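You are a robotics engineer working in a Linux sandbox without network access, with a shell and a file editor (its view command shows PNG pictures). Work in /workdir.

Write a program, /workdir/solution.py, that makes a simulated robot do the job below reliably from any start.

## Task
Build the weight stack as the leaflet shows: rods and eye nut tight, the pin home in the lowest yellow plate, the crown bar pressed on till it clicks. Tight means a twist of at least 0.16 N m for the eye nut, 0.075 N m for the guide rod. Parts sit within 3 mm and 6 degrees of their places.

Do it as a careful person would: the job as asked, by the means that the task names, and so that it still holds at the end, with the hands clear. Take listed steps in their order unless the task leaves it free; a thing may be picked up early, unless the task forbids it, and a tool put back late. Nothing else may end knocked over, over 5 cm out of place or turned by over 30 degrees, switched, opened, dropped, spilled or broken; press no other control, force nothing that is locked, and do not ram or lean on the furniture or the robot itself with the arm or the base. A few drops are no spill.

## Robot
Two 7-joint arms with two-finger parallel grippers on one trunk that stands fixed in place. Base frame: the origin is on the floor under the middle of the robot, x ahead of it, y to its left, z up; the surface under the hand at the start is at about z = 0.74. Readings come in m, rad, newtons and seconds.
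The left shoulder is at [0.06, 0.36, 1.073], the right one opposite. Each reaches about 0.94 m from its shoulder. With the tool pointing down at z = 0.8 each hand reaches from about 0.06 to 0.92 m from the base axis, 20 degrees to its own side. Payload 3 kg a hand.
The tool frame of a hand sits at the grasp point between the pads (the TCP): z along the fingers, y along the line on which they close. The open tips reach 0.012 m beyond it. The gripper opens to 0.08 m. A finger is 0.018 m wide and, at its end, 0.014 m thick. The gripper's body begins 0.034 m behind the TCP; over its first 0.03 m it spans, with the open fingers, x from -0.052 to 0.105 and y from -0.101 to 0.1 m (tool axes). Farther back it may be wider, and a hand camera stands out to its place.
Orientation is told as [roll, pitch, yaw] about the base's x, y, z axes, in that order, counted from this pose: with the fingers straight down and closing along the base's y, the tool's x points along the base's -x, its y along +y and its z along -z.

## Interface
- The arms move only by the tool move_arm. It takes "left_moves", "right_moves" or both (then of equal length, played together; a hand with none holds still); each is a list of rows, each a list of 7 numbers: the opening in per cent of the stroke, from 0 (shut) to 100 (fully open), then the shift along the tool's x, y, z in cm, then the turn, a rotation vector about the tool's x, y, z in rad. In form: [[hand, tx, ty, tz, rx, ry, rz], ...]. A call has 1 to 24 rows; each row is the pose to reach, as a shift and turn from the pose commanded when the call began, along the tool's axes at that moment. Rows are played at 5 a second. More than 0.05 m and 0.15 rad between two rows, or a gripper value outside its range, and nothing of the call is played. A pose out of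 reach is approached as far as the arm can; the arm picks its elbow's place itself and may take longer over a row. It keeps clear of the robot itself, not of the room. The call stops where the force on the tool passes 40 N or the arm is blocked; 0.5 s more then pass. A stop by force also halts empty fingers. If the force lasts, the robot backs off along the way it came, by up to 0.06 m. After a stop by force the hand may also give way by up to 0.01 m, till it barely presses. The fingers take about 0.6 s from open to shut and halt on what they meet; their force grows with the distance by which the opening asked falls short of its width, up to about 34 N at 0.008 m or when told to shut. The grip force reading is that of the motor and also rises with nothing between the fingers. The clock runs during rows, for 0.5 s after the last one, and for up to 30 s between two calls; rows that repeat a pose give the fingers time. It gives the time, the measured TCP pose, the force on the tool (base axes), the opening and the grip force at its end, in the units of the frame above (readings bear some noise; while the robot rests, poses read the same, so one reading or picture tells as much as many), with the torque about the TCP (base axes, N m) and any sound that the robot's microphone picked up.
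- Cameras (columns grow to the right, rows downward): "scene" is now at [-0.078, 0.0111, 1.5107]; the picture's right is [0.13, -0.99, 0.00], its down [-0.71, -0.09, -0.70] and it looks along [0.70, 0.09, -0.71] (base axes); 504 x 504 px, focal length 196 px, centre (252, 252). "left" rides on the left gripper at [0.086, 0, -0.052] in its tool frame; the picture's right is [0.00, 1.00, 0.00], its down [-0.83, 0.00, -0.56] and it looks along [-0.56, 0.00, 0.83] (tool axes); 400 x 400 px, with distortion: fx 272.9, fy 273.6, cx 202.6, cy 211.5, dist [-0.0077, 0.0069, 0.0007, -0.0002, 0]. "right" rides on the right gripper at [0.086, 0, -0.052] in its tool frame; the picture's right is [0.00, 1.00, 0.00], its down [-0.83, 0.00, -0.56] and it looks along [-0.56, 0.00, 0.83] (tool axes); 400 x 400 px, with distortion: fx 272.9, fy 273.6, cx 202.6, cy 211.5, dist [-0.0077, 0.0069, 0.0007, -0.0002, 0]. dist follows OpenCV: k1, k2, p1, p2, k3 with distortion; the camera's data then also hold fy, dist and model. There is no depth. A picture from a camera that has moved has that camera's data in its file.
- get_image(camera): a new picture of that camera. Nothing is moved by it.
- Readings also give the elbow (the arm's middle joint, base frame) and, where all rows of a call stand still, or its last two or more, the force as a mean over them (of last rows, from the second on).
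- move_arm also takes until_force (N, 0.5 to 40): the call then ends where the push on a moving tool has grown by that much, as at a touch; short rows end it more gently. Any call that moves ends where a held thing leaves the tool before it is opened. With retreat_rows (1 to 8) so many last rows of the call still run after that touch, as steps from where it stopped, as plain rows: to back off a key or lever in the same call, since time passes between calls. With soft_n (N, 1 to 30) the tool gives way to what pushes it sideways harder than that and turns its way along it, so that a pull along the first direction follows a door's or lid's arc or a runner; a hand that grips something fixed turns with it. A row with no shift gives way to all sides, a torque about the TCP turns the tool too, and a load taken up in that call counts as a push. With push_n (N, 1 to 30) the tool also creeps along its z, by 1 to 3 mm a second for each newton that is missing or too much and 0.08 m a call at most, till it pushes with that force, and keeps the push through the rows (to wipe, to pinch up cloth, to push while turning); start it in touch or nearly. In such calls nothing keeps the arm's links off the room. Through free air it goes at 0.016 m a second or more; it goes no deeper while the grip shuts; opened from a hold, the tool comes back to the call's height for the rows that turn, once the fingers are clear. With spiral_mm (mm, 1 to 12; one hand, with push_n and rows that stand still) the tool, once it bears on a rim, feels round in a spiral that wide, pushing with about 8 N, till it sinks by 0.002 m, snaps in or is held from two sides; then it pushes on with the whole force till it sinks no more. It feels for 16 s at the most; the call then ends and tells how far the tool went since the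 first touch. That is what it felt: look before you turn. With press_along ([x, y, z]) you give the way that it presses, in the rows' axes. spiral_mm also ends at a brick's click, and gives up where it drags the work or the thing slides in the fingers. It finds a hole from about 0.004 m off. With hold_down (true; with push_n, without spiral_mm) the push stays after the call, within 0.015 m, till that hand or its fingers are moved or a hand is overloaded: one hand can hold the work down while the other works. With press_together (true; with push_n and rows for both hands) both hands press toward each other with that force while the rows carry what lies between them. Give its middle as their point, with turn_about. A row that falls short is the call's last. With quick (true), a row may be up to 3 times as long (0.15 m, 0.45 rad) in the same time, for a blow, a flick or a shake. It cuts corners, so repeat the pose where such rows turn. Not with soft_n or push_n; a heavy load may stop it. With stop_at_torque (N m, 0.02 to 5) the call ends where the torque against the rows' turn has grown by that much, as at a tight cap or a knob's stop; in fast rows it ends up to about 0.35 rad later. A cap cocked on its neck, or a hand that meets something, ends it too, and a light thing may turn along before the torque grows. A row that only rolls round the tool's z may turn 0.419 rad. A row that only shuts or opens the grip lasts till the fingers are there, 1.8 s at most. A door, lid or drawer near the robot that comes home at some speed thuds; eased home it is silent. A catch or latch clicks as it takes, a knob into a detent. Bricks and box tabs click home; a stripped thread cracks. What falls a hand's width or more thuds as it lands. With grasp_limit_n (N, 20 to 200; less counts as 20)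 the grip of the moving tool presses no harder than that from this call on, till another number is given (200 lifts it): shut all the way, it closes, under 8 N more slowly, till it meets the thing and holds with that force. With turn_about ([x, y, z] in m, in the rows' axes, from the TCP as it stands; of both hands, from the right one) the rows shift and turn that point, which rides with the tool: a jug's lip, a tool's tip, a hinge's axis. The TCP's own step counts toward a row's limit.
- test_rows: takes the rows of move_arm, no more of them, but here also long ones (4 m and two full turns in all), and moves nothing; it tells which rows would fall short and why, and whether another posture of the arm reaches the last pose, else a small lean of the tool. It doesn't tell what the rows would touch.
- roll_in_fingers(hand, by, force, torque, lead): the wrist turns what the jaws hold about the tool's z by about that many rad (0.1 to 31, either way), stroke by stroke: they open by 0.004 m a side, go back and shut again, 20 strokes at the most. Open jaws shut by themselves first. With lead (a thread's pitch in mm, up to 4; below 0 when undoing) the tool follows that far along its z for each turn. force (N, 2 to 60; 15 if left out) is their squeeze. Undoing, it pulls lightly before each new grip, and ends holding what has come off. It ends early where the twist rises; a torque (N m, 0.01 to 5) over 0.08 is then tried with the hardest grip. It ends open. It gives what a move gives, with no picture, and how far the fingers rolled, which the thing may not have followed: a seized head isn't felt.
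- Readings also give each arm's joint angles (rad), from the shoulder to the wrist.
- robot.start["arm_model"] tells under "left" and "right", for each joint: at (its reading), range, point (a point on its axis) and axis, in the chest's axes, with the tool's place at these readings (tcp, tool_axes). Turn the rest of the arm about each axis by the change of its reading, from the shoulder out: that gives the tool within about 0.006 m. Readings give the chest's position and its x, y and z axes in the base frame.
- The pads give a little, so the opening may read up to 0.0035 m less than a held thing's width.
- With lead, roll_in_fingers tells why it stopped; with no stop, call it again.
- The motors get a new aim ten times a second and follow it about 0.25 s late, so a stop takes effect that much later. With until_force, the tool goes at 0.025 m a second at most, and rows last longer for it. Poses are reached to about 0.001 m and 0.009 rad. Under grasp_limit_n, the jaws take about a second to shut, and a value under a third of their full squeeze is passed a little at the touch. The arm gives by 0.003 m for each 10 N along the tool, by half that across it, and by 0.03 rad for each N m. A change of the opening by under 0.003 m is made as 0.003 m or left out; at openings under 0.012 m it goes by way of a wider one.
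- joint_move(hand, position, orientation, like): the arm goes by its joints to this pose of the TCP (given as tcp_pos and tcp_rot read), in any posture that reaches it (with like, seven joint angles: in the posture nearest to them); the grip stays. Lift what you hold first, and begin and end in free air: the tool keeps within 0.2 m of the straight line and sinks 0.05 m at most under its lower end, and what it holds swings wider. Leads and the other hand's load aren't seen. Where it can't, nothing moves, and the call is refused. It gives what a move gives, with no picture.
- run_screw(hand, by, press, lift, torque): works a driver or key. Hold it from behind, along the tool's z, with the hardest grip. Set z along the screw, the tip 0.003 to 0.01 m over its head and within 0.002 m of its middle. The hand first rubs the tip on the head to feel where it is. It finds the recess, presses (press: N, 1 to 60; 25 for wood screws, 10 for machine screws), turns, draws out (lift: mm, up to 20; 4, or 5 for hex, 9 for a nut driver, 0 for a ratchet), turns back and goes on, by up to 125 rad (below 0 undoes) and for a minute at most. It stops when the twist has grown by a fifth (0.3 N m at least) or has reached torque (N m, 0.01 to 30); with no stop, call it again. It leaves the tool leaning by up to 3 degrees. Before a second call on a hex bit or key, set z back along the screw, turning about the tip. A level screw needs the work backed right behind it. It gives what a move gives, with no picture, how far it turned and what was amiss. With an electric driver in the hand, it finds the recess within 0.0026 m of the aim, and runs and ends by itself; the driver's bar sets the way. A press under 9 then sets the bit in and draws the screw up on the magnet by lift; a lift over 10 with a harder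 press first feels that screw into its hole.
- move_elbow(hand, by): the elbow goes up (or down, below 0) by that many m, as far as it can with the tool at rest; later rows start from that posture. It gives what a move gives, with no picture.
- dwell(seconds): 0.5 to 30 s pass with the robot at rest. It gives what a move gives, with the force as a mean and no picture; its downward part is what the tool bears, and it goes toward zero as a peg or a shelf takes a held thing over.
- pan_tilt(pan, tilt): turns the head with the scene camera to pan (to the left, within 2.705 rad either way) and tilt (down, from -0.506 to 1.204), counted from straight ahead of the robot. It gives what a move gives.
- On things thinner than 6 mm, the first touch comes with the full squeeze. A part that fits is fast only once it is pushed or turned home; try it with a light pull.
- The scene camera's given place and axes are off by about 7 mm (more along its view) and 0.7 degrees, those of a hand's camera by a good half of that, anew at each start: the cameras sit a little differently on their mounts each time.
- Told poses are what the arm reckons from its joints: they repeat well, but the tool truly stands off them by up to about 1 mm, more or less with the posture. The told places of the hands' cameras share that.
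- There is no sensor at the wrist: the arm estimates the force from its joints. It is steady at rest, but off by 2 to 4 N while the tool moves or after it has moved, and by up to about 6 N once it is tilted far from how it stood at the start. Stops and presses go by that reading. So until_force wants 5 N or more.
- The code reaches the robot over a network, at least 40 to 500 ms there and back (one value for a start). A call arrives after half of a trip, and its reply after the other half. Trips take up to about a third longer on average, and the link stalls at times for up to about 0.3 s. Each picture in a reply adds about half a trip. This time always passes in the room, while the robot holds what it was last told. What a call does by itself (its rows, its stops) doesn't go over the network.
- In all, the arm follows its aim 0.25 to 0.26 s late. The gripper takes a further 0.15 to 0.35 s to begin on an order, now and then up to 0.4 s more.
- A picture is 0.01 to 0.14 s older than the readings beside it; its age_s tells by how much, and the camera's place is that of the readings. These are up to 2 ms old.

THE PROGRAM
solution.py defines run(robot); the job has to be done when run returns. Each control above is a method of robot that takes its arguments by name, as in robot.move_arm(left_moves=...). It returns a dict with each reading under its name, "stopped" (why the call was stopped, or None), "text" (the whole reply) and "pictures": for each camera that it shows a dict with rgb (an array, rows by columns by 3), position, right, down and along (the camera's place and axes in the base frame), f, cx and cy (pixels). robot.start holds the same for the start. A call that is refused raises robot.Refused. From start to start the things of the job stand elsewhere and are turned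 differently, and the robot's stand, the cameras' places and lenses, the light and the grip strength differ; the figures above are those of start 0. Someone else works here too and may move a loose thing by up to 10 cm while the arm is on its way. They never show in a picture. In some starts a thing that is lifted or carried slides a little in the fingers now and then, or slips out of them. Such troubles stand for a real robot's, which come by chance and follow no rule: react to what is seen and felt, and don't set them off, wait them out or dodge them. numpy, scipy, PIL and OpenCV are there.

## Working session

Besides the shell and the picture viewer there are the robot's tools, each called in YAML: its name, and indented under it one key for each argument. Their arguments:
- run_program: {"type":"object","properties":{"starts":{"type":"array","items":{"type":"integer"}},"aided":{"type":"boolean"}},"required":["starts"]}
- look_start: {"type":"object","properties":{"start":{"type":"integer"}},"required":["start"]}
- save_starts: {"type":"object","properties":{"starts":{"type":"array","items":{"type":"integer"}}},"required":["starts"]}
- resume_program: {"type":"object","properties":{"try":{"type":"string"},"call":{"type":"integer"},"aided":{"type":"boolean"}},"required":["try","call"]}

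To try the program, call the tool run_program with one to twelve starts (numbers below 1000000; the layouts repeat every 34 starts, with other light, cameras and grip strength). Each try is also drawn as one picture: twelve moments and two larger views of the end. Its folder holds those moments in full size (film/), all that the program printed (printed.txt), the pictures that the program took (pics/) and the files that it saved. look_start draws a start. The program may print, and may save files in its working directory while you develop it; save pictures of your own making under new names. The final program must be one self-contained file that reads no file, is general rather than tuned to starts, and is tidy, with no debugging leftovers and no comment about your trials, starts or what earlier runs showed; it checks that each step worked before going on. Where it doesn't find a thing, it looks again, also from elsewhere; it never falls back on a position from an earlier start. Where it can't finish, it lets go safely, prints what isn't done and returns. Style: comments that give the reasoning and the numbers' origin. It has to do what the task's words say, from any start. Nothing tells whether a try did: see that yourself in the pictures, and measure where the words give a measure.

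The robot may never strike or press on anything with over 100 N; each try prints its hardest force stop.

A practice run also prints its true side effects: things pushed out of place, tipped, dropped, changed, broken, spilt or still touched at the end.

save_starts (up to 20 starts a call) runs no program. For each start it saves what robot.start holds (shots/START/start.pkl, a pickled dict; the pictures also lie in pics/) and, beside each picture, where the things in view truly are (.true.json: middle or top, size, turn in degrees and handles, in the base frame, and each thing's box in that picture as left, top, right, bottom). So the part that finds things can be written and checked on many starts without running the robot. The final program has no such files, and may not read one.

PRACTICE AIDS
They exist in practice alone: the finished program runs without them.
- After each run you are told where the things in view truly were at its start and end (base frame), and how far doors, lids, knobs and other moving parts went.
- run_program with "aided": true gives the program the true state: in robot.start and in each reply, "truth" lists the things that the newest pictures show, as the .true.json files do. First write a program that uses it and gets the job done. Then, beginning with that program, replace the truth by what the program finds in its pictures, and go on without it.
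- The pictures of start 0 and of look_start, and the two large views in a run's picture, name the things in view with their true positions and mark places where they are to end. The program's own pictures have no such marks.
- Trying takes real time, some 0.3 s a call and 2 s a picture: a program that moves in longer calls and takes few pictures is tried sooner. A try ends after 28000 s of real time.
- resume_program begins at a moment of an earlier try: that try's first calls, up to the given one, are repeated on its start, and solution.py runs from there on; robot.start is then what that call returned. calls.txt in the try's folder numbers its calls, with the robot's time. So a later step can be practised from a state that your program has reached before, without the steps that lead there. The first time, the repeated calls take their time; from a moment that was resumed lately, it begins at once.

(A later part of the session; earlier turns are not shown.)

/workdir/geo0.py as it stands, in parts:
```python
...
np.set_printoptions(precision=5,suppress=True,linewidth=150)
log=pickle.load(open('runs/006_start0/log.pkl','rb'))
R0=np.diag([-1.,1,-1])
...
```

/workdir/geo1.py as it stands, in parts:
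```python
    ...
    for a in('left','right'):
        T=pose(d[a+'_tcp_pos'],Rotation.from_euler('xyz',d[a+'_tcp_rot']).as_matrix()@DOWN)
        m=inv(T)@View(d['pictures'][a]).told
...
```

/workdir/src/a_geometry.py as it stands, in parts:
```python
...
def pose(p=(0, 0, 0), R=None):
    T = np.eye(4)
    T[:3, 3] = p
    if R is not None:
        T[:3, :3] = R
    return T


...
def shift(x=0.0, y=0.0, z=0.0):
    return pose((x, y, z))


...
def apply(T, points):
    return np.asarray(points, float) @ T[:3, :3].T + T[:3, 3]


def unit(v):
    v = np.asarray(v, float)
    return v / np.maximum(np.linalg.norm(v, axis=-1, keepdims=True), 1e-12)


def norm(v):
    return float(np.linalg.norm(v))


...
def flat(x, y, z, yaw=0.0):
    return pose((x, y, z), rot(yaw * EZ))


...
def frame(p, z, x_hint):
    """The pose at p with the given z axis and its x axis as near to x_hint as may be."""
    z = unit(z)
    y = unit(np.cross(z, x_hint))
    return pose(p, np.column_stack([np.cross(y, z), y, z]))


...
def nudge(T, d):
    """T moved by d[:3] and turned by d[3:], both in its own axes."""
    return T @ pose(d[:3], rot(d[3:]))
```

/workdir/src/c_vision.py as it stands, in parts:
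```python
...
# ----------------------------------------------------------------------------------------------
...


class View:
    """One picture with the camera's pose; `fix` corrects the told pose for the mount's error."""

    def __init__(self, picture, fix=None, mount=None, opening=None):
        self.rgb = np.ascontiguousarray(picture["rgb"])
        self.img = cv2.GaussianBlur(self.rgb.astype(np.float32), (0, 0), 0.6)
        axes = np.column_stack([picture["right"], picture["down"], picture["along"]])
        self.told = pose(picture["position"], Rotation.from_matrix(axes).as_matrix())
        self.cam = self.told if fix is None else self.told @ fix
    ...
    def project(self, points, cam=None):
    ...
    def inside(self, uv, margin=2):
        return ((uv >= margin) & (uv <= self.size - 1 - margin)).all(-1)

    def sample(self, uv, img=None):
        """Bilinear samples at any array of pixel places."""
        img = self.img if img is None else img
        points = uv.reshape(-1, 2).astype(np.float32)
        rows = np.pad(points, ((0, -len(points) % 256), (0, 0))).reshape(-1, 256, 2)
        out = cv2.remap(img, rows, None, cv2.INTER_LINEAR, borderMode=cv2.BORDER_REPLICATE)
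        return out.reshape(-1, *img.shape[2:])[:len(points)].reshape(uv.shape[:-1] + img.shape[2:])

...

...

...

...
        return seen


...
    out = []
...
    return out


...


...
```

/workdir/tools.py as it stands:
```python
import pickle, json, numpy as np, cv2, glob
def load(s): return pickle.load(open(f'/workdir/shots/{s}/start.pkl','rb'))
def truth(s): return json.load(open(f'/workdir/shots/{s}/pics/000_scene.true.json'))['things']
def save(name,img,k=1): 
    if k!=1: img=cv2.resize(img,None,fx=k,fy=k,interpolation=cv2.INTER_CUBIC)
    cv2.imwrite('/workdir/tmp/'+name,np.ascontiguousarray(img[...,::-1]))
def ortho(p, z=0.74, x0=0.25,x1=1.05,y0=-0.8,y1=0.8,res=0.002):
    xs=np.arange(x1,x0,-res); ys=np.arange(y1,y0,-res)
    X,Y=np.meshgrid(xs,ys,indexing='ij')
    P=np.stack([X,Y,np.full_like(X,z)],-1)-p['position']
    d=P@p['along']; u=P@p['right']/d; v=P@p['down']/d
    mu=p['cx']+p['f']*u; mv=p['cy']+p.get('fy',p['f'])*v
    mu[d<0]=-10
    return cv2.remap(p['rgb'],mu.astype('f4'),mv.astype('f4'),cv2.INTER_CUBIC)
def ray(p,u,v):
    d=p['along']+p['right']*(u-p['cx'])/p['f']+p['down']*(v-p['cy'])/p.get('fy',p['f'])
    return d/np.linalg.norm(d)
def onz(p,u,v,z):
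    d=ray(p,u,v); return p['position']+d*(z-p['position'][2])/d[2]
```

View /workdir/tmp/a.png

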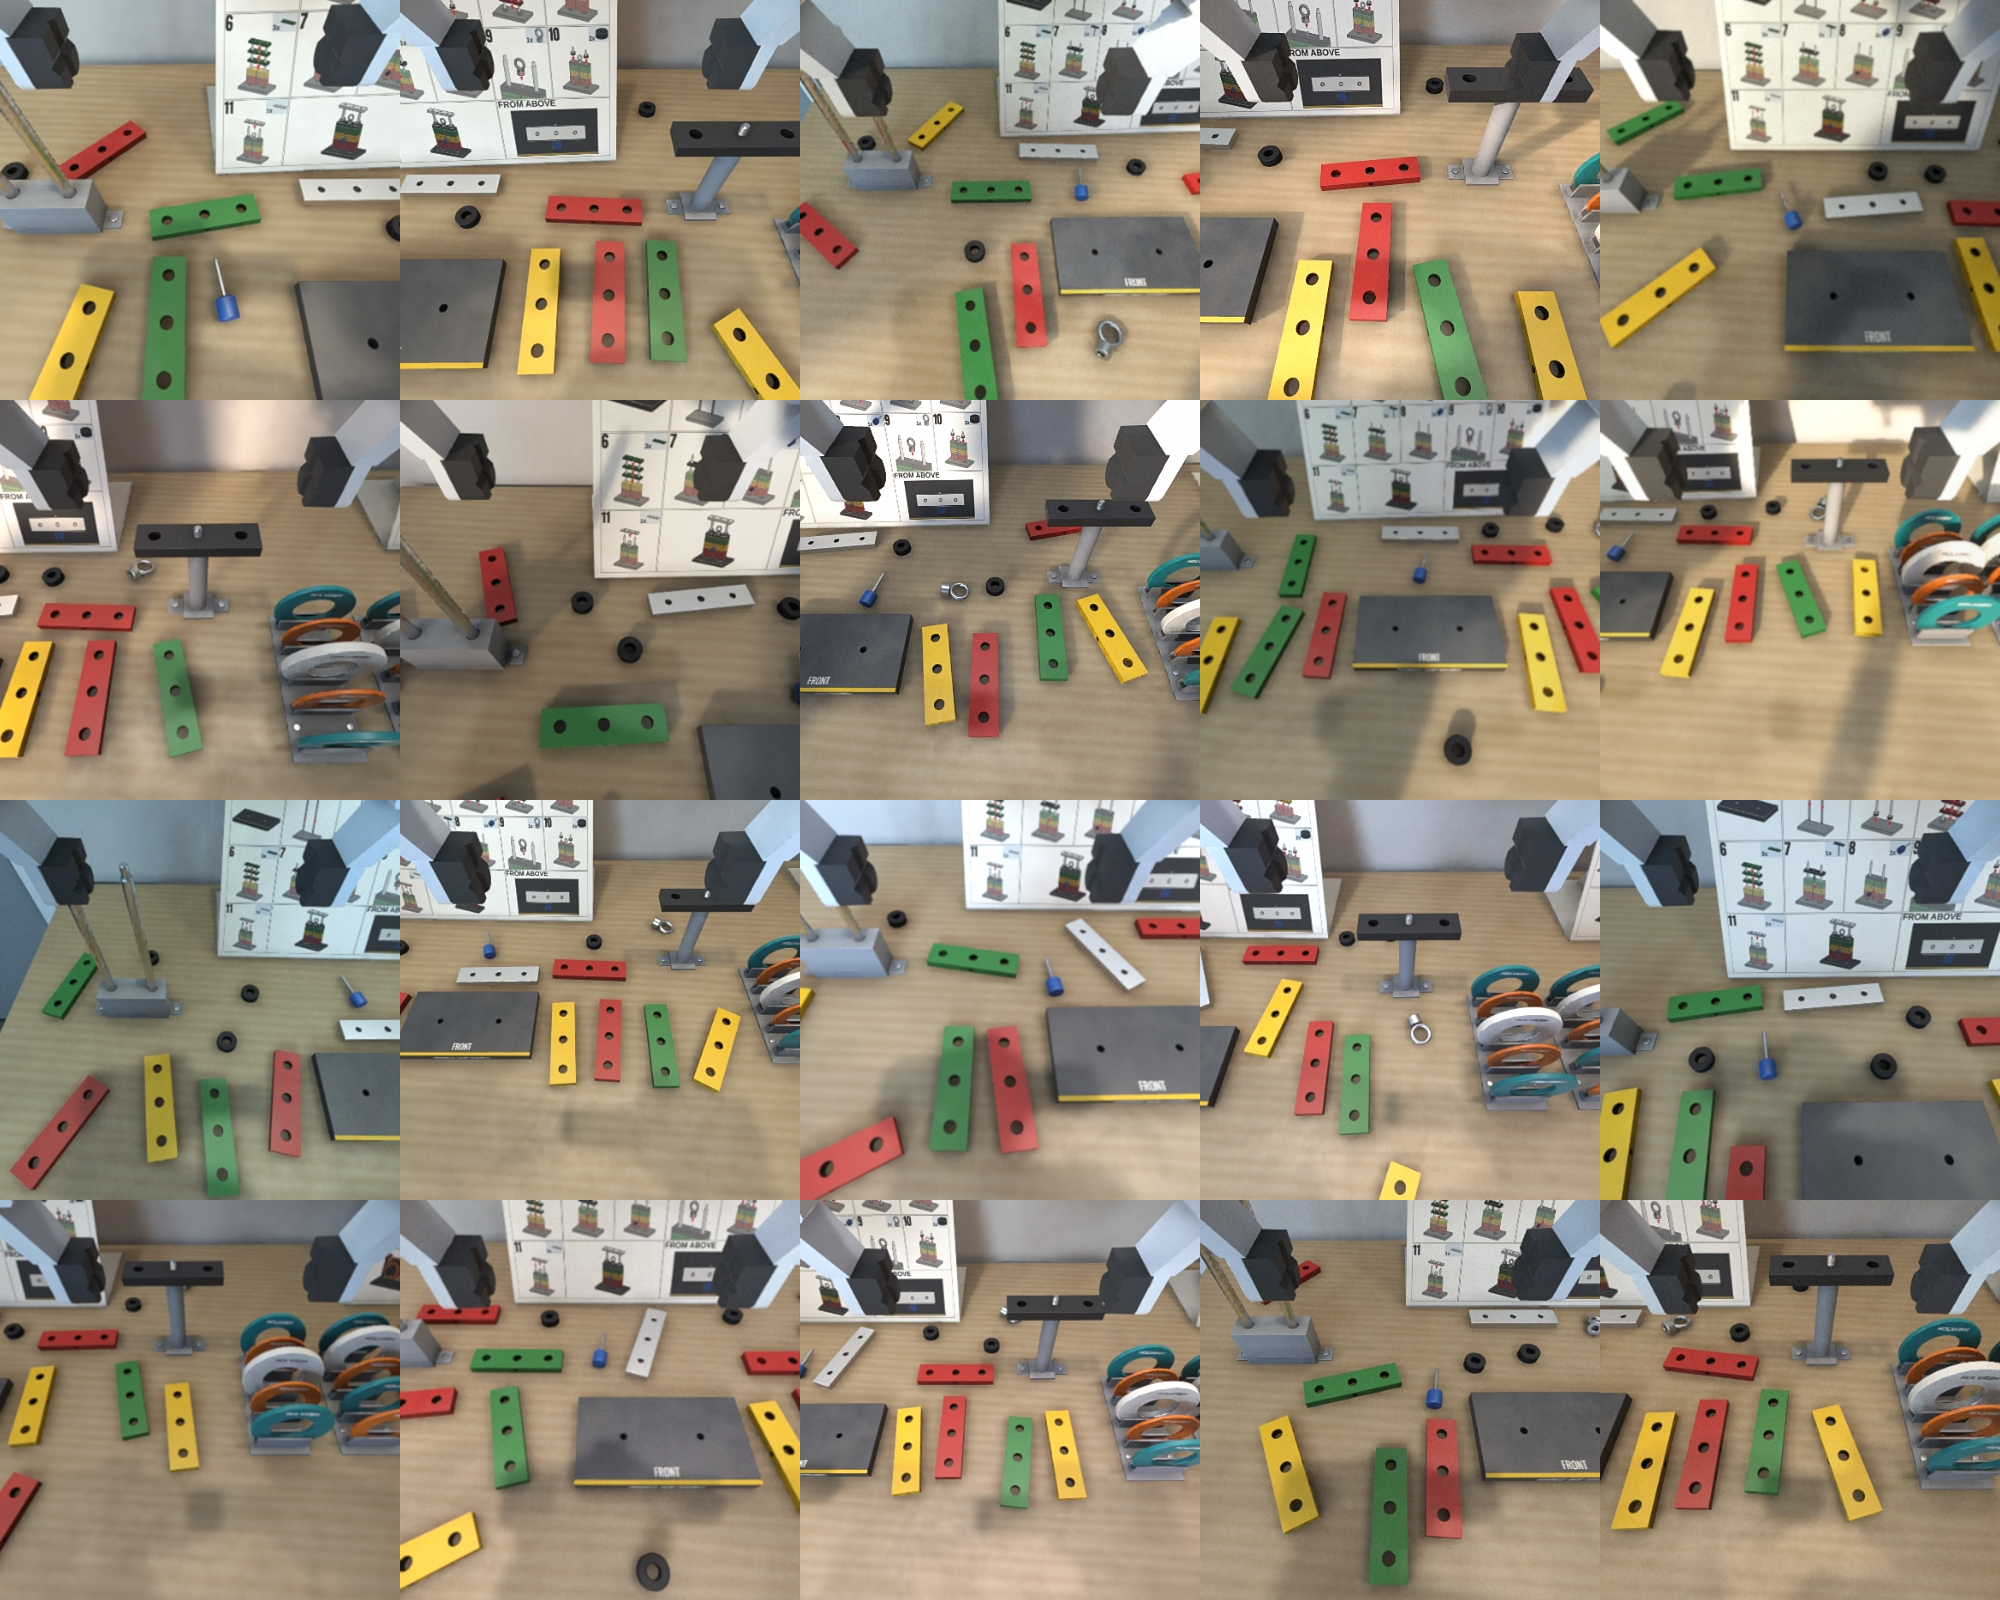

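```bash
cd /workdir; cat > src/b_parts.py <<'E'
# ----------------------------------------------------------------------------------------------
# The parts. Sizes were measured by fitting these models to pictures from several sides.
# ----------------------------------------------------------------------------------------------
class Solid:
    """A convex box or cylinder (about its z) in a part's frame: hides edges, and is an obstacle."""

    def __init__(self, T, half, round_=False):
        self.T, self.half, self.round = T, np.array(half, float), round_

    def moved(self, T):
        return Solid(T @ self.T, self.half, self.round)

    def distance(self, points):
        q = np.abs(apply(inv(self.T), points))
        if self.round:
            d = np.stack([np.hypot(q[..., 0], q[..., 1]) - self.half[0], q[..., 2] - self.half[2]], -1)
        else:
            d = q - self.half
        return np.linalg.norm(np.maximum(d, 0), axis=-1) + np.minimum(d.max(-1), 0)

    def hides(self, eye, points, grow):
        """Whether the sight lines from eye to the points pass through the solid grown by `grow`."""
        back = inv(self.T)
        o = apply(back, eye)
        d = apply(back, points) - o
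        d[np.abs(d) < 1e-9] = 1e-9
        half = self.half + grow
        a, b = (-half - o) / d, (half - o) / d
        near, far = np.minimum(a, b).max(-1), np.maximum(a, b).min(-1)
        if self.round:
            A, B = (d[:, :2] ** 2).sum(-1), d[:, :2] @ o[:2]
            disc = B * B - A * (o[:2] @ o[:2] - half[0] ** 2)
            root = np.sqrt(np.maximum(disc, 0))
            near = np.maximum(near, (-B - root) / A)
            far = np.where(disc > 0, np.minimum(far, (-B + root) / A), -1)
        return (far > np.maximum(near, 0)) & (near < 1)


def box(size, centre=(0, 0, 0)):
    return Solid(pose(centre), np.array(size) / 2)


def cylinder(radius, z0, z1, x=0.0, y=0.0):
    return Solid(shift(x, y, (z0 + z1) / 2), (radius, radius, abs(z1 - z0) / 2), True)


# An edge list is an array of rows: point (3), tangent (3), weight.
def line(a, b, n, weight=1.0):
    a, b = np.array(a, float), np.array(b, float)
    t = (np.arange(n)[:, None] + 0.5) / n
    return np.hstack([a + (b - a) * t, np.tile(unit(b - a), (n, 1)), np.full((n, 1), weight)])


def circle(centre, radius, n, u=EX, v=EY, weight=1.0):
    a = (np.arange(n)[:, None] + 0.5) * 2 * np.pi / n
    return np.hstack([centre + radius * (np.cos(a) * u + np.sin(a) * v),
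                      np.cos(a) * v - np.sin(a) * u, np.full((n, 1), weight)])


def box_edges(size, eye, step, weight=1.0):
    """Edges of the faces turned to the eye; a face seen nearly edge-on gives no clean second edge."""
    half = np.array(size) / 2
    out = []
    for k in range(3):
        i, j = (k + 1) % 3, (k + 2) % 3
        for si, sj in itertools.product((-1, 1), repeat=2):
            a = np.zeros(3)
            a[i], a[j] = si * half[i], sj * half[j]
            sight = unit(eye - a)
            facing = np.array([si * sight[i], sj * sight[j]])
            if facing.max() > 0.1 and size[k] > 1.5 * step:
                e = np.eye(3)[k] * (half[k] - 1.5 * MM)
                out.append(line(a - e, a + e, int(size[k] / step), weight))
    return out


def outline(radius, z0, z1, eye, n, weight=1.0):
    """The two straight outline edges of a cylinder about z."""
    far = max(np.hypot(eye[0], eye[1]), radius * 1.01)
    mid, half = np.arctan2(eye[1], eye[0]), np.arccos(radius / far)
    sides = [radius * np.array([np.cos(a), np.sin(a), 0]) for a in (mid - half, mid + half)]
    return [line(s + z0 * EZ, s + z1 * EZ, n, weight) for s in sides]


def rim(radius, z, eye, n, side, weight=1.0):
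    """The arc of a cylinder's end rim (side +1: its upper end) that lies on the outline."""
    c = circle(z * EZ, radius, n, weight=weight)
    wall_seen = (c[:, :2] * (eye[:2] - c[:, :2])).sum(-1) > 0
    end_seen = side * (eye[2] - z) > 0
    return c[wall_seen != end_seen]


class Bar:
    """A flat bar with holes through it, x along its length; the origin is its middle."""

    def __init__(self, size, holes, cross_hole=None, step=5 * MM):
        self.size, self.holes, self.cross_hole, self.step = np.array(size), holes, cross_hole, step
        self.solids = [box(size)]

    def edges(self, eye):
        out = box_edges(self.size, eye, self.step)
        top = np.sign(eye[2]) * self.size[2] / 2
        if abs(eye[2]) - abs(top) > 0.2 * norm(eye):
            out += [circle((x, 0, top), r, 20) for x, r in self.holes]
        side = np.sign(eye[1]) * self.size[1] / 2
        if self.cross_hole and abs(eye[1]) - abs(side) > 0.4 * norm(eye):
            out.append(circle((0, side, 0), self.cross_hole, 12, EX, EZ))
        return np.vstack(out) if out else np.zeros((0, 7))


class Base(Bar):
    """The foot plate: x along the line of the rods, the yellow FRONT stripe on its -y side."""

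    def edges(self, eye):
        y, z = STRIPE - self.size[1] / 2, self.size[2] / 2
        return np.vstack([super().edges(eye), line((-0.095, y, z), (0.095, y, z), 20)])


class Turned:
    """A part turned about its z, from (radius, z0, z1) steps, each end chamfered or not."""

    def __init__(self, steps, rims, faces=(), step=3 * MM):
        self.steps, self.rims, self.faces, self.step = steps, rims, faces, step
        self.solids = [cylinder(*s) for s in steps]

    def edges(self, eye):
        out = []
        for radius, z0, z1 in self.steps:
            n = int(np.clip((z1 - z0) / self.step, 3, 30))
            out += outline(radius, z0 + 1.5 * MM, z1 - 1.5 * MM, eye, n)
        out += [rim(r, z, eye, n, side) for r, z, side, n in self.rims]
        out += [circle(z * EZ, r, n, weight=w) for r, z, side, n, w in self.faces
                if side * (eye[2] - z) > 0.2 * norm(eye - z * EZ)]
        return np.vstack(out)


PITCH = 45 * MM  # from the stack's middle to each guide rod
STRIPE = 4 * MM
BASE = Base((0.200, 0.110, 0.018), [(-PITCH, 4 * MM), (PITCH, 4 * MM)], step=8 * MM)
PLATE = Bar((0.130, 0.036, 0.012), [(-PITCH, 6.5 * MM), (0, 6.5 * MM), (PITCH, 6.5 * MM)], 3 * MM)
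CROWN = Bar((0.140, 0.032, 0.012), [(-PITCH, 4.2 * MM), (0, 5 * MM), (PITCH, 4.2 * MM)])
E
python3 - <<'E'
s=open('/workdir/src/c_vision.py').read().replace("PIXEL_ORIGIN=0.0\n","")
s+='''
    def rays(self, uv):
        q = (np.asarray(uv, float) - self.c) / self.f
        k1, k2 = self.dist[:2]
        r2 = (q * q).sum(-1, keepdims=True)
        q = q / (1 + r2 * (k1 + r2 * k2))
        return unit(np.concatenate([q, np.ones_like(r2)], -1) @ self.cam[:3, :3].T)

    def on_level(self, uv, z):
        d = self.rays(uv)
        return self.eye + d * ((z - self.eye[2]) / np.minimum(d[..., 2], -1e-3))[..., None]

    def fingers(self):
        return [] if self.tool is None else [s.moved(self.tool) for s in finger_solids(self.opening)]

    def sees(self, points, solids=()):
        seen = self.inside(self.project(points), 4)
        seen &= (points - self.eye) @ self.cam[:3, 2] > 0.02
        for solid in self.fingers() + list(solids):
            seen &= ~solid.hides(self.eye, points, 1.5 * MM)
        return seen


def finger_solids(opening):
    """Each finger as its pad and the slanting shank behind it, in the tool's frame."""
    out = []
    for s in (-1, 1):
        out.append(box((0.018, 0.014, 0.021), (0, s * (opening / 2 + 0.007), 0.0015)))
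        out.append(box((0.020, 0.024, 0.028), (0, s * (opening / 2 + 0.0155), -0.022)))
    return out


def visible_edges(part, T, view, solids=()):
    edges = part.edges(apply(inv(T), view.eye))
    eye = apply(inv(T), view.eye)
    keep = view.sees(apply(T, edges[:, :3]), solids)
    if len(part.solids) > 1:
        for solid in part.solids:
            keep &= ~solid.hides(eye, edges[:, :3], -0.7 * MM) | (solid.distance(edges[:, :3]) < 0.3 * MM)
    return edges[keep]


def edge_places(view, T, edges):
    """Where the edges fall in the picture, and their unit normals there."""
    uv = view.project(apply(T, edges[:, :3]))
    along = unit(view.project(apply(T, edges[:, :3] + 1e-4 * edges[:, 3:6])) - uv)
    return uv, np.stack([-along[:, 1], along[:, 0]], -1)


def contrast(a, b):
    """Colour difference, relative to the brightness so that shade and sun count alike."""
    return np.linalg.norm(a - b, axis=-1) / np.sqrt((a + b).mean(-1) / 2 + 20) / 11


def find_edges(view, uv, normal, reach):
    """The offset along each normal to the best edge within reach (pixels), and its strength."""
    steps = np.arange(-np.ceil(reach * 2) - 3, np.ceil(reach * 2) + 4) / 2
    along = np.stack([normal[:, 1], -normal[:, 0]], -1)
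    at = uv[:, None] + steps[None, :, None] * normal[:, None]
    profile = sum(view.sample(at + k * along[:, None]) for k in (-0.8, 0, 0.8)) / 3
    slope = np.linalg.norm(profile[:, 4:] - profile[:, :-4], axis=-1)
    strength = contrast(profile[:, 4:], profile[:, :-4])[:, 1:-1]
    before, here, after = slope[:, :-2], slope[:, 1:-1], slope[:, 2:]
    offsets = steps[3:-3]
    peak = (here >= before) & (here > after)
    score = peak * np.sqrt(strength) * np.exp(-0.5 * (offsets / reach) ** 2)
    i, k = np.arange(len(uv)), score.argmax(1)
    bend = np.minimum(before[i, k] - 2 * here[i, k] + after[i, k], -1e-6)
    fine = np.clip(0.25 * (before[i, k] - after[i, k]) / bend, -0.25, 0.25)
    return offsets[k] + fine, strength[i, k] * peak[i, k]


class Match:
    """The edges of one part, found in one picture near where the pose T puts them."""

    def __init__(self, part, T, view, reach, solids=()):
        self.view = view
        self.edges = visible_edges(part, T, view, solids)
        self.count = len(self.edges)
        uv, self.normal = edge_places(view, T, self.edges) if self.count else (np.zeros((0, 2)),) * 2
        offset, strength = find_edges(view, uv, self.normal, reach) if self.count else (np.zeros(0),) * 2
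        self.found = uv + offset[:, None] * self.normal
        self.weight = self.edges[:, 6] * np.clip((strength - 0.03) / 0.12, 0, 1)
        self.hits = float((self.edges[:, 6] * (np.abs(offset) < 1.0) * (strength > 0.06)).sum())
        self.total = float(self.edges[:, 6].sum())

    def misfit(self, T, cam=None):
        return ((self.view.project(apply(T, self.edges[:, :3]), cam) - self.found) * self.normal).sum(-1)


def solve(misfit, weight, x, sigma, scale, rounds=3):
    """Gauss-Newton on pixel misfits with a Cauchy loss; each unknown has a prior 0 +- sigma."""
    x = np.array(x, float)
    for _ in range(rounds):
        r = misfit(x)
        J = np.column_stack([(misfit(x + 1e-5 * e) - r) / 1e-5 for e in np.eye(len(x))])
        w = weight / (1 + (r / scale) ** 2)
        prior = (0.5 / np.asarray(sigma)) ** 2  # an edge is good to about half a pixel
        H = J.T @ (J * w[:, None]) + np.diag(prior)
        x -= np.linalg.solve(H, J.T @ (w * r) + prior * x)
    return x, 0.25 * np.linalg.inv(H)


class Fit:
    """A fitted pose, the share of the part's edges found there, and the spread of the unknowns."""

    def __init__(self, T, share=0.0, count=0, spread=None):
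        self.T, self.share, self.count, self.spread = T, share, count, spread


def fit(part, T0, views, sigma, reaches=(6, 4, 2.5, 1.5, 1.5), solids=(), carried=False):
    """Refine the pose T0 along those of its own six axes whose sigma is not 0.

    For a carried part the pose is in the tool's frame, and each view adds its own tool pose.
    """
    sigma = np.array(sigma, float)
    free = np.flatnonzero(sigma)
    x, spread = np.zeros(len(free)), np.full(6, np.inf)
    holders = [v.tool if carried else np.eye(4) for v in views]

    def place(x):
        d = np.zeros(6)
        d[free] = x
        return nudge(T0, d)

    def misfit(x):
        T = place(x)
        return np.concatenate([m.misfit(H @ T) for m, H in zip(matches, holders)])

    for reach in reaches:
        matches = [Match(part, H @ place(x), v, reach, solids) for v, H in zip(views, holders)]
        weight = np.concatenate([m.weight for m in matches])
        if len(weight) < 8:
            return Fit(T0, spread=spread)
        x, cov = solve(misfit, weight, x, sigma[free], reach / 3)
    spread = np.zeros(6)
    spread[free] = np.sqrt(np.diag(cov))
    share = sum(m.hits for m in matches) / sum(m.total for m in matches)
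    return Fit(place(x), share, len(weight), spread)


def search(part, T0, view, axes, solids=(), keep=1):
    """The poses on a grid round T0 ({axis: offsets}) whose edges lie best on the picture's."""
    edges = visible_edges(part, T0, view, solids)
    if len(edges) < 8:
        return [T0]
    edges = edges[::max(1, len(edges) // 120)]
    _, normal = edge_places(view, T0, edges)
    grid = np.zeros((int(np.prod([len(a) for a in axes.values()])), 6))
    grid[:, list(axes)] = list(itertools.product(*axes.values()))
    turns = Rotation.from_rotvec(grid[:, 3:]).as_matrix()
    uv = view.project(apply(T0, edges[:, :3] @ turns.transpose(0, 2, 1) + grid[:, None, :3]))
    strength = contrast(view.sample(uv + 1.5 * normal), view.sample(uv - 1.5 * normal))
    score = (np.sqrt(np.minimum(strength, 0.6)) * view.inside(uv) * edges[:, 6]).sum(1)
    best = []
    for k in np.argsort(-score)[:300]:
        if all(np.abs(uv[k] - uv[j]).max() > 5 for j in best):
            best.append(k)
            if len(best) == keep:
                break
    return [nudge(T0, grid[k]) for k in best]


def span(half, step):
    n = int(np.ceil(half / step))
    return np.arange(-n, n + 1) * step
'''
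s=s.replace('class View:','PIXEL_ORIGIN = 0.0\n\n\nclass View:')
open('/workdir/src/c_vision.py','w').write(s)
E
cat > dev.py <<'E'
import glob,pickle,json,sys,time
for _f in sorted(glob.glob('/workdir/src/*.py')): exec(compile(open(_f).read(),_f,'exec'))
from tools import load,truth,save
np.set_printoptions(precision=4,suppress=True,linewidth=170)
def draw(view,items,k=3,crop=None,solids=()):
    im=cv2.resize(view.rgb,None,fx=k,fy=k,interpolation=cv2.INTER_CUBIC); al=[]
    for part,T in items:
        e=visible_edges(part,T,view,solids)
        if not len(e): continue
        uv=view.project(apply(T,e[:,:3])); al.append(uv)
        for u in (uv+.5)*k-.5: cv2.circle(im,(int(u[0]*16),int(u[1]*16)),16,(255,0,255),-1,cv2.LINE_AA,4)
    if crop and al:
        uv=np.vstack(al); c=(uv.min(0)+uv.max(0))/2*k; h=max(np.ptp(uv,axis=0).max()*k/2+12*k,20*k)
        M=np.array([[crop/2/h,0,crop/2-c[0]*crop/2/h],[0,crop/2/h,crop/2-c[1]*crop/2/h]])
        im=cv2.warpAffine(im,M,(crop,crop),flags=cv2.INTER_LINEAR)
    elif crop: im=cv2.resize(im,(crop,crop))
    return np.ascontiguousarray(im[::-1,::-1])
def grid(ims,cols):
    ims=list(ims)
    while len(ims)%cols: ims.append(ims[0]*0)
    return np.vstack([np.hstack(ims[i:i+cols]) for i in range(0,len(ims),cols)])
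E
cat > geo2.py <<'E'
exec(open('dev.py').read())
log=pickle.load(open('runs/006_start0/log.pkl','rb'))
MOUNT=pose((0.0864,0,-0.0521),rot((-0.4676,-0.4676,1.5196)))
TB=flat(.61,.11,.749,-np.pi/2)
known=[(BASE,TB),(PLATE,flat(.602,-.044,.746,np.radians(2))),(PLATE,flat(.696,.326,.746,np.radians(58))),(CROWN,flat(.749,.068,.746,np.radians(-70))),(PLATE,flat(.566,-.106,.746,np.radians(-3)))]
res={}
for arm in('left','right'):
  E=[e for e in log if e['arm']==arm][:18 if arm=='left' else 11]
  for mode in ('cam','tool'):
    views=[View(e['pic'],None,MOUNT,0.08) for e in E]
    if mode=='tool':
        for v,e in zip(views,E):
            v.tool=pose(e['st'][arm+'_tcp_pos'],Rotation.from_euler('xyz',e['st'][arm+'_tcp_rot']).as_matrix()@DOWN); v.told=v.cam=v.tool@MOUNT
    # per view base pose
    Ts=[]
    for v in views[:11]:
        T=search(BASE,TB,v,{0:span(.012,.0015),1:span(.012,.0015)})[0]
        f=fit(BASE,T,[v],[.01,.01,.01,.02,.02,.02]); Ts.append(f.T)
    def mis(x):
        return np.concatenate([((inv(nudge(TB,[x[6],x[7],x[8],0,0,x[9]]))@nudge(v.told,x[:6])@inv(v.told)@T)-np.eye(4))[:3].__mul__([.1,.1,.1,1]).ravel()*1000 for v,T in zip(views,Ts)])
    x,_=solve(mis,np.ones(11*12),np.zeros(10),[.01]*10,1.,8)
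    x=np.r_[x[:6],np.zeros(4*len(known))]; 
    def obj(x,i): return nudge(known[i][1],[x[6+4*i],x[7+4*i],x[8],0,0,x[9+4*i]])
    for reach in (6,4,3,2,1.5,1.5):
        for v in views: v.cam=nudge(v.told,x[:6])
        ms=[(i,Match(known[i][0],obj(x,i),v,reach,[s.moved(T) for j,(p,T) in enumerate(known) if j!=i for s in p.solids])) for v in views for i in range(len(known))]
        ms=[(i,m) for i,m in ms if m.count>10]
        f=lambda x:np.concatenate([m.misfit(obj(x,i),nudge(m.view.told,x[:6])) for i,m in ms])
        w=np.concatenate([m.weight for i,m in ms])
        x,cov=solve(f,w,x,[.01]*len(x),reach/3)
    r=f(x); print(arm,mode,x*1000,'med',np.median(np.abs(r[w>.5])))
    for v in views: v.cam=nudge(v.told,x[:6])
    print(np.array([(lambda f:[*((inv(obj(x,0))@f.T)[:3,3]*1000),f.share])(fit(BASE,obj(x,0),[v],[.01,.01,0,0,0,.02])) for v in views[:11]]).T.round(2))
    if mode=='cam':
        res[arm]=nudge(np.eye(4),x[:6])
        if arm=='left': save('a.png',grid([draw(views[k],[(p,obj(x,i)) for i,(p,_) in enumerate(known)],k=2) for k in (2,8,12,16)],2))
pickle.dump(res,open('fix0.pkl','wb'))
E
time python3 geo2.py
```

```text
left cam [-4.0306 -2.5769  5.654  -3.2065 -5.1592  2.9002  0.1844  0.2287 -0.0059  1.0872 -0.022  -0.9633  0.      3.935   0.2523 -0.5723  0.      4.937   0.6132  0.4426  0.
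  5.5423  0.2716 -1.473   0.      7.7367] med 0.2672483633300152
[[ 0.2  -0.02 -0.1   0.35 -0.43  0.04  0.16 -0.14 -0.03  0.11  0.01]
 [ 0.    0.05 -0.12 -0.14 -0.04  0.23  0.03  0.11  0.02  0.17  0.24]
 [ 0.    0.    0.    0.    0.    0.    0.    0.    0.    0.    0.  ]
 [ 0.98  0.9   0.91  0.85  0.96  0.96  0.9   0.94  0.85  0.86  0.82]]
left tool [-4.0185 -2.5653  5.7328 -3.7954 -5.2823  3.5508 -0.486  -0.1645 -0.3117  1.0224 -0.3983 -0.2722  0.      3.1934  0.6744 -0.1117  0.      4.9944 -0.1265  0.2949  0.
  6.5306 -0.2555 -0.6529  0.      7.18  ] med 0.27394727112113215
[[ 0.15  0.12  0.02  0.28  0.12  0.11 -0.25  0.06 -0.28 -0.06  0.08]
 [-0.06  0.15 -0.19  0.08 -0.06  0.42 -0.08  0.1  -0.09  0.17  0.06]
 [ 0.    0.    0.    0.    0.    0.    0.    0.    0.    0.    0.  ]
 [ 0.98  0.87  0.92  0.88  0.95  0.96  0.9   0.9   0.81  0.86  0.82]]
right cam [-2.4223  2.0773  4.9317 -8.7625  0.6432  5.4118 -0.7318 -0.7883 -0.9633 -0.5117 -1.2991 -0.057   0.      2.8659  0.9677  0.4453  0.      4.1903 -0.4206 -0.4245  0.
  5.0285 -1.3172 -0.5614  0.      4.2562] med 0.2736010617777919
[[ 0.2  -0.01  0.26 -0.28 -0.23 -0.12 -0.26 -0.06 -0.    0.23  0.05]
 [-0.06  0.15 -0.43 -0.08 -0.21  0.29 -0.21 -0.02 -0.17  0.05 -0.05]
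 [ 0.    0.    0.    0.    0.    0.    0.    0.    0.    0.    0.  ]
 [ 0.98  0.84  0.85  0.9   0.93  0.98  0.88  0.96  0.89  0.85  0.8 ]]
right tool [-2.6675  1.8634  4.9888 -9.841   2.0823  4.5989 -0.4195 -0.4779 -0.7469  1.3159 -0.6246 -0.3695  0.      4.5218  0.8831  0.5799  0.      8.2459 -0.2583 -0.0103  0.
  6.7532 -0.4472 -0.87    0.      6.5019] med 0.27825288112264057
[[ 0.1  -0.03 -0.01 -0.17 -0.4   0.1  -0.09  0.02  0.01  0.26  0.12]
 [-0.13  0.03 -0.36 -0.02 -0.16  0.26  0.01  0.03  0.01 -0.14  0.11]
 [ 0.    0.    0.    0.    0.    0.    0.    0.    0.    0.    0.  ]
 [ 0.98  0.85  0.85  0.87  0.95  0.98  0.88  0.95  0.86  0.84  0.81]]
real	0m9.736s
user	0m15.844s
sys	0m0.228s
```

View /workdir/tmp/a.png

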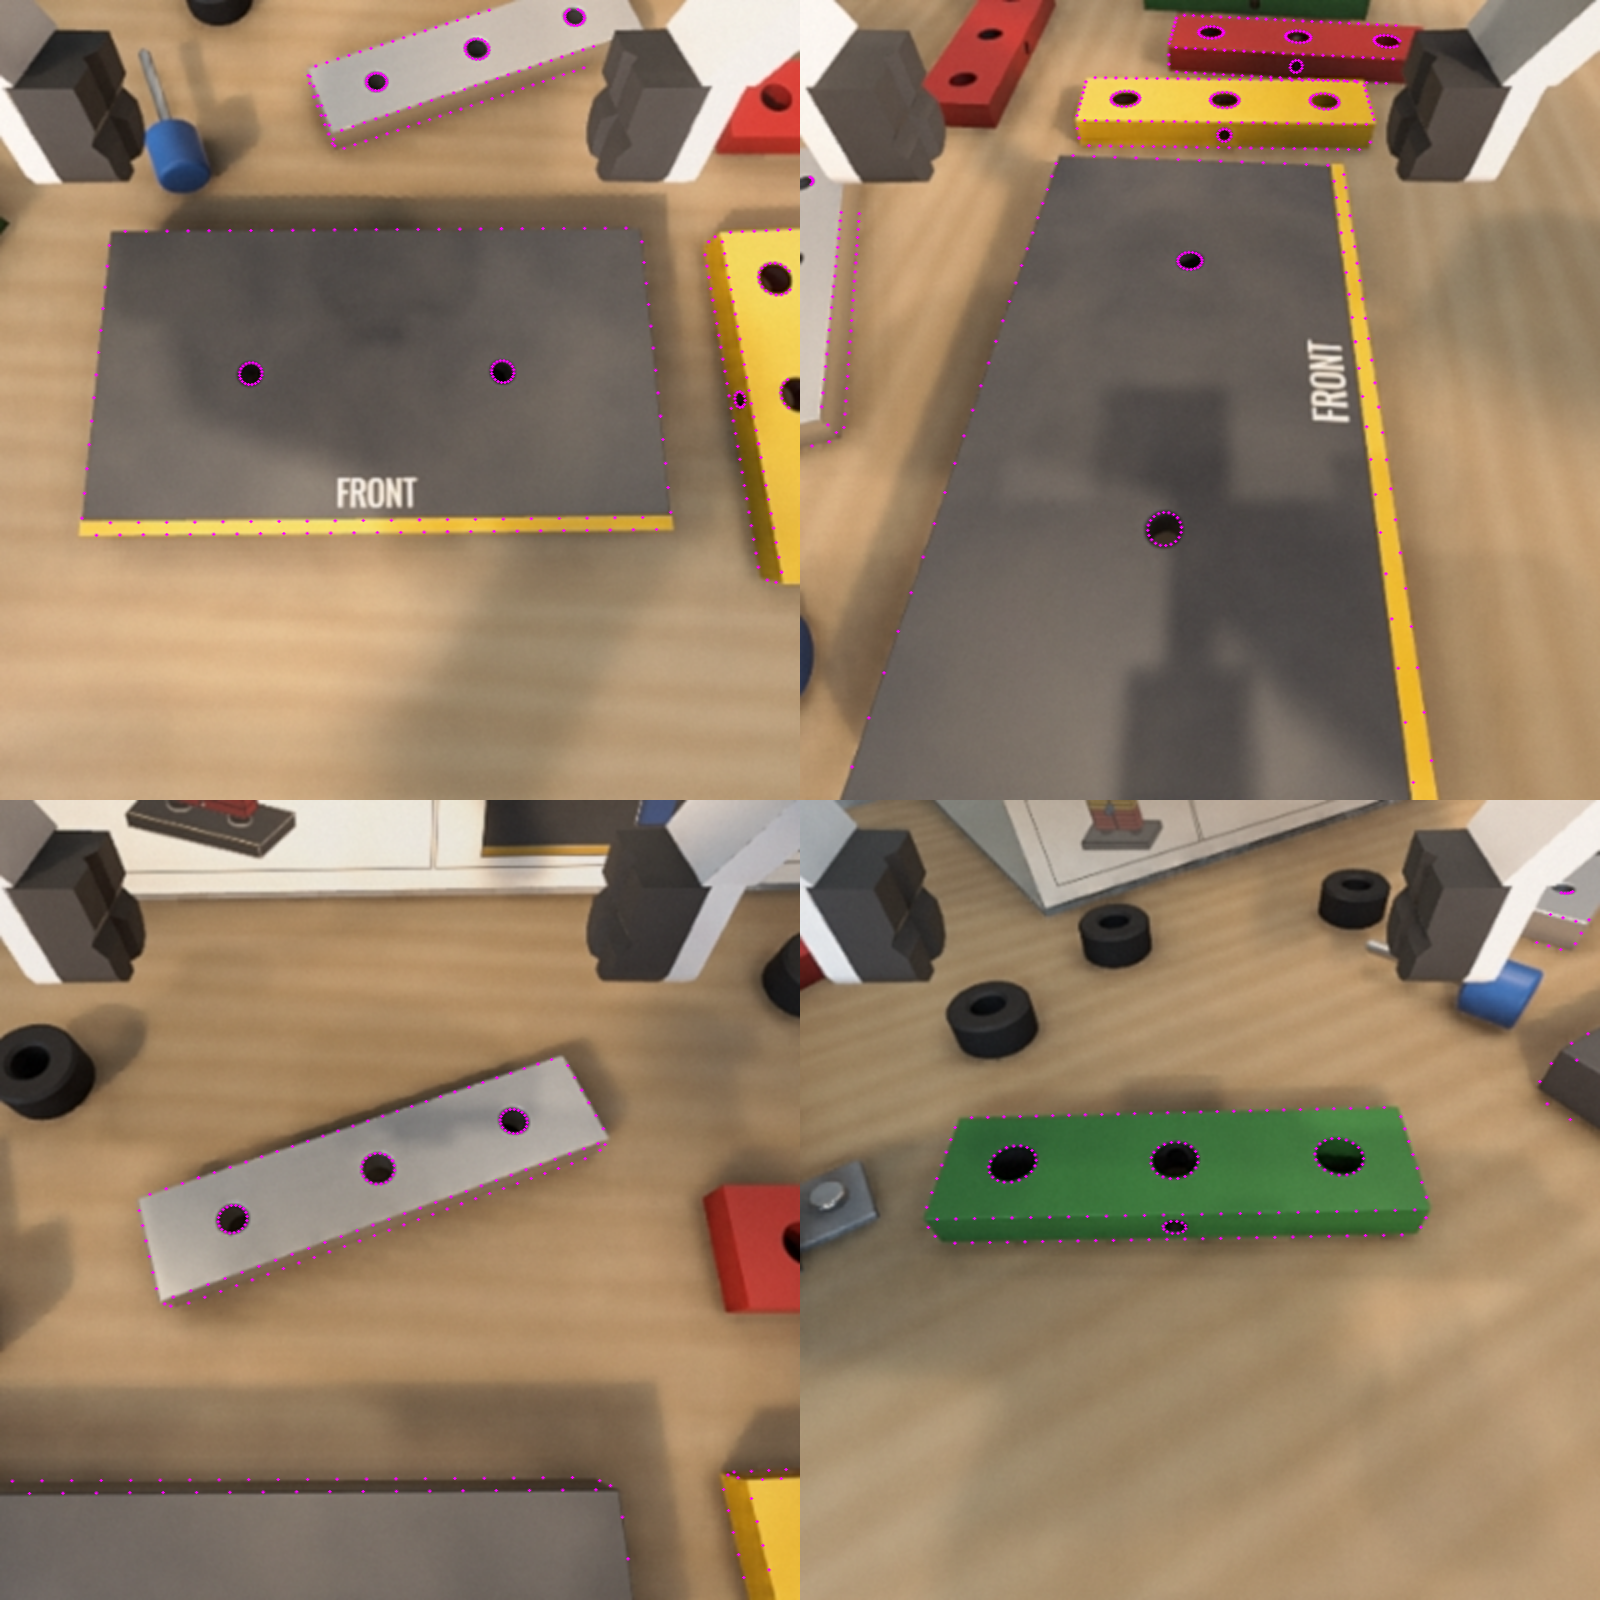

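```bash
cd /workdir; cat >> dev.py <<'E'
def metric(view,o,u,v,hu,hv,px=480):
    """picture of the plane through o spanned by u (right), v (up), with 5 mm ticks"""
    res=2*max(hu,hv)/px
    a=np.arange(px)*res-max(hu,hv); U,V=np.meshgrid(a,-a)
    uv=view.project(np.array(o)+U[...,None]*u+V[...,None]*v).astype('f4')
    im=cv2.remap(view.rgb,uv[...,0],uv[...,1],cv2.INTER_CUBIC)
    for i in range(-20,21):
        for j in range(-20,21):
            cv2.circle(im,(int(px/2+i*.005/res),int(px/2+j*.005/res)),2 if i%2==0 and j%2==0 else 1,(0,255,255) if i and j else (255,0,255),-1)
    return im
def axial(view,o,z,h,px=480):
    z=unit(z); u=unit(np.cross(z,view.eye-np.array(o))); return metric(view,o,u,z,h,h,px)
E
cat > geo3.py <<'E'
exec(open('dev.py').read())
log=pickle.load(open('runs/006_start0/log.pkl','rb')); fx=pickle.load(open('fix0.pkl','rb'))
MOUNT=pose((0.0864,0,-0.0521),rot((-0.4676,-0.4676,1.5196)))
V=[View(e['pic'],fx[e['arm']],MOUNT,0.08) for e in log]
ims=[axial(V[18],(.745,.505,.98),EZ,.02),axial(V[19],(.745,.505,.81),EZ,.02),axial(V[18],(.745,.435,.98),EZ,.02),
 axial(V[14],(.72,.197,.7505),(np.cos(.35),np.sin(.35),0),.035),
 axial(V[38],(.745,-.245,.885),EZ,.02),metric(V[41],(.745,-.21,.885),-EY,EX,.03,.03),
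 metric(V[41],(.84,-.196,.748),-EY,EX,.03,.03),metric(V[42],(.84,-.196,.748),-EY,EX,.03,.03),
 metric(V[15],(.786,.181,.754),-EY,EX,.02,.02),axial(V[38],(.745,-.245,.81),EZ,.09)]
for k in (43,44): ims.append(metric(V[k],(.5,.2,1.07),EX,EZ,.12,.12))
save('a.png',grid(ims,4))
# hole radii
def radii(part,T,views,holes,z):
    for x,r in holes:
        class H:
            solids=[]
            def edges(s,eye): return circle((x,0,z),r,30)
        out=[]
        for v in views:
            T1=fit(part,T,[v],[.003,.003,.002,0.01,0.01,.02]).T
            m=Match(H(),T1,v,3)
            if m.count<30: continue
            P=apply(inv(T1),v.on_level(m.found,apply(T1,(x,0,z))[2]))[:,:2]
            A=np.c_[2*P,np.ones(len(P))]; s=np.linalg.lstsq(A,(P**2).sum(1),rcond=None)[0]
            out.append([s[0]*1e3,s[1]*1e3,np.sqrt(s[2]+s[0]**2+s[1]**2)*1e3])
        print(x,np.median(out,0).round(2))
radii(BASE,flat(.61,.11,.749,-np.pi/2),V[1:11],BASE.holes,.009)
radii(PLATE,flat(.696,.326,.746,np.radians(58)),V[16:17],PLATE.holes,.006)
radii(CROWN,flat(.749,.068,.746,np.radians(-70)),V[11:13],CROWN.holes,.006)
E
python3 geo3.py
```

```text
-0.045 [-45.13  -0.11   4.22]
0.045 [45.09 -0.06  4.2 ]
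-0.045 [-45.1   -0.06   6.43]
0 [-0.01 -0.02  6.35]
0.045 [45.1  -0.03  6.35]
-0.045 [-45.2    0.02   4.5 ]
0 [-0.04 -0.07  4.87]
0.045 [45.08 -0.06  4.42]
```

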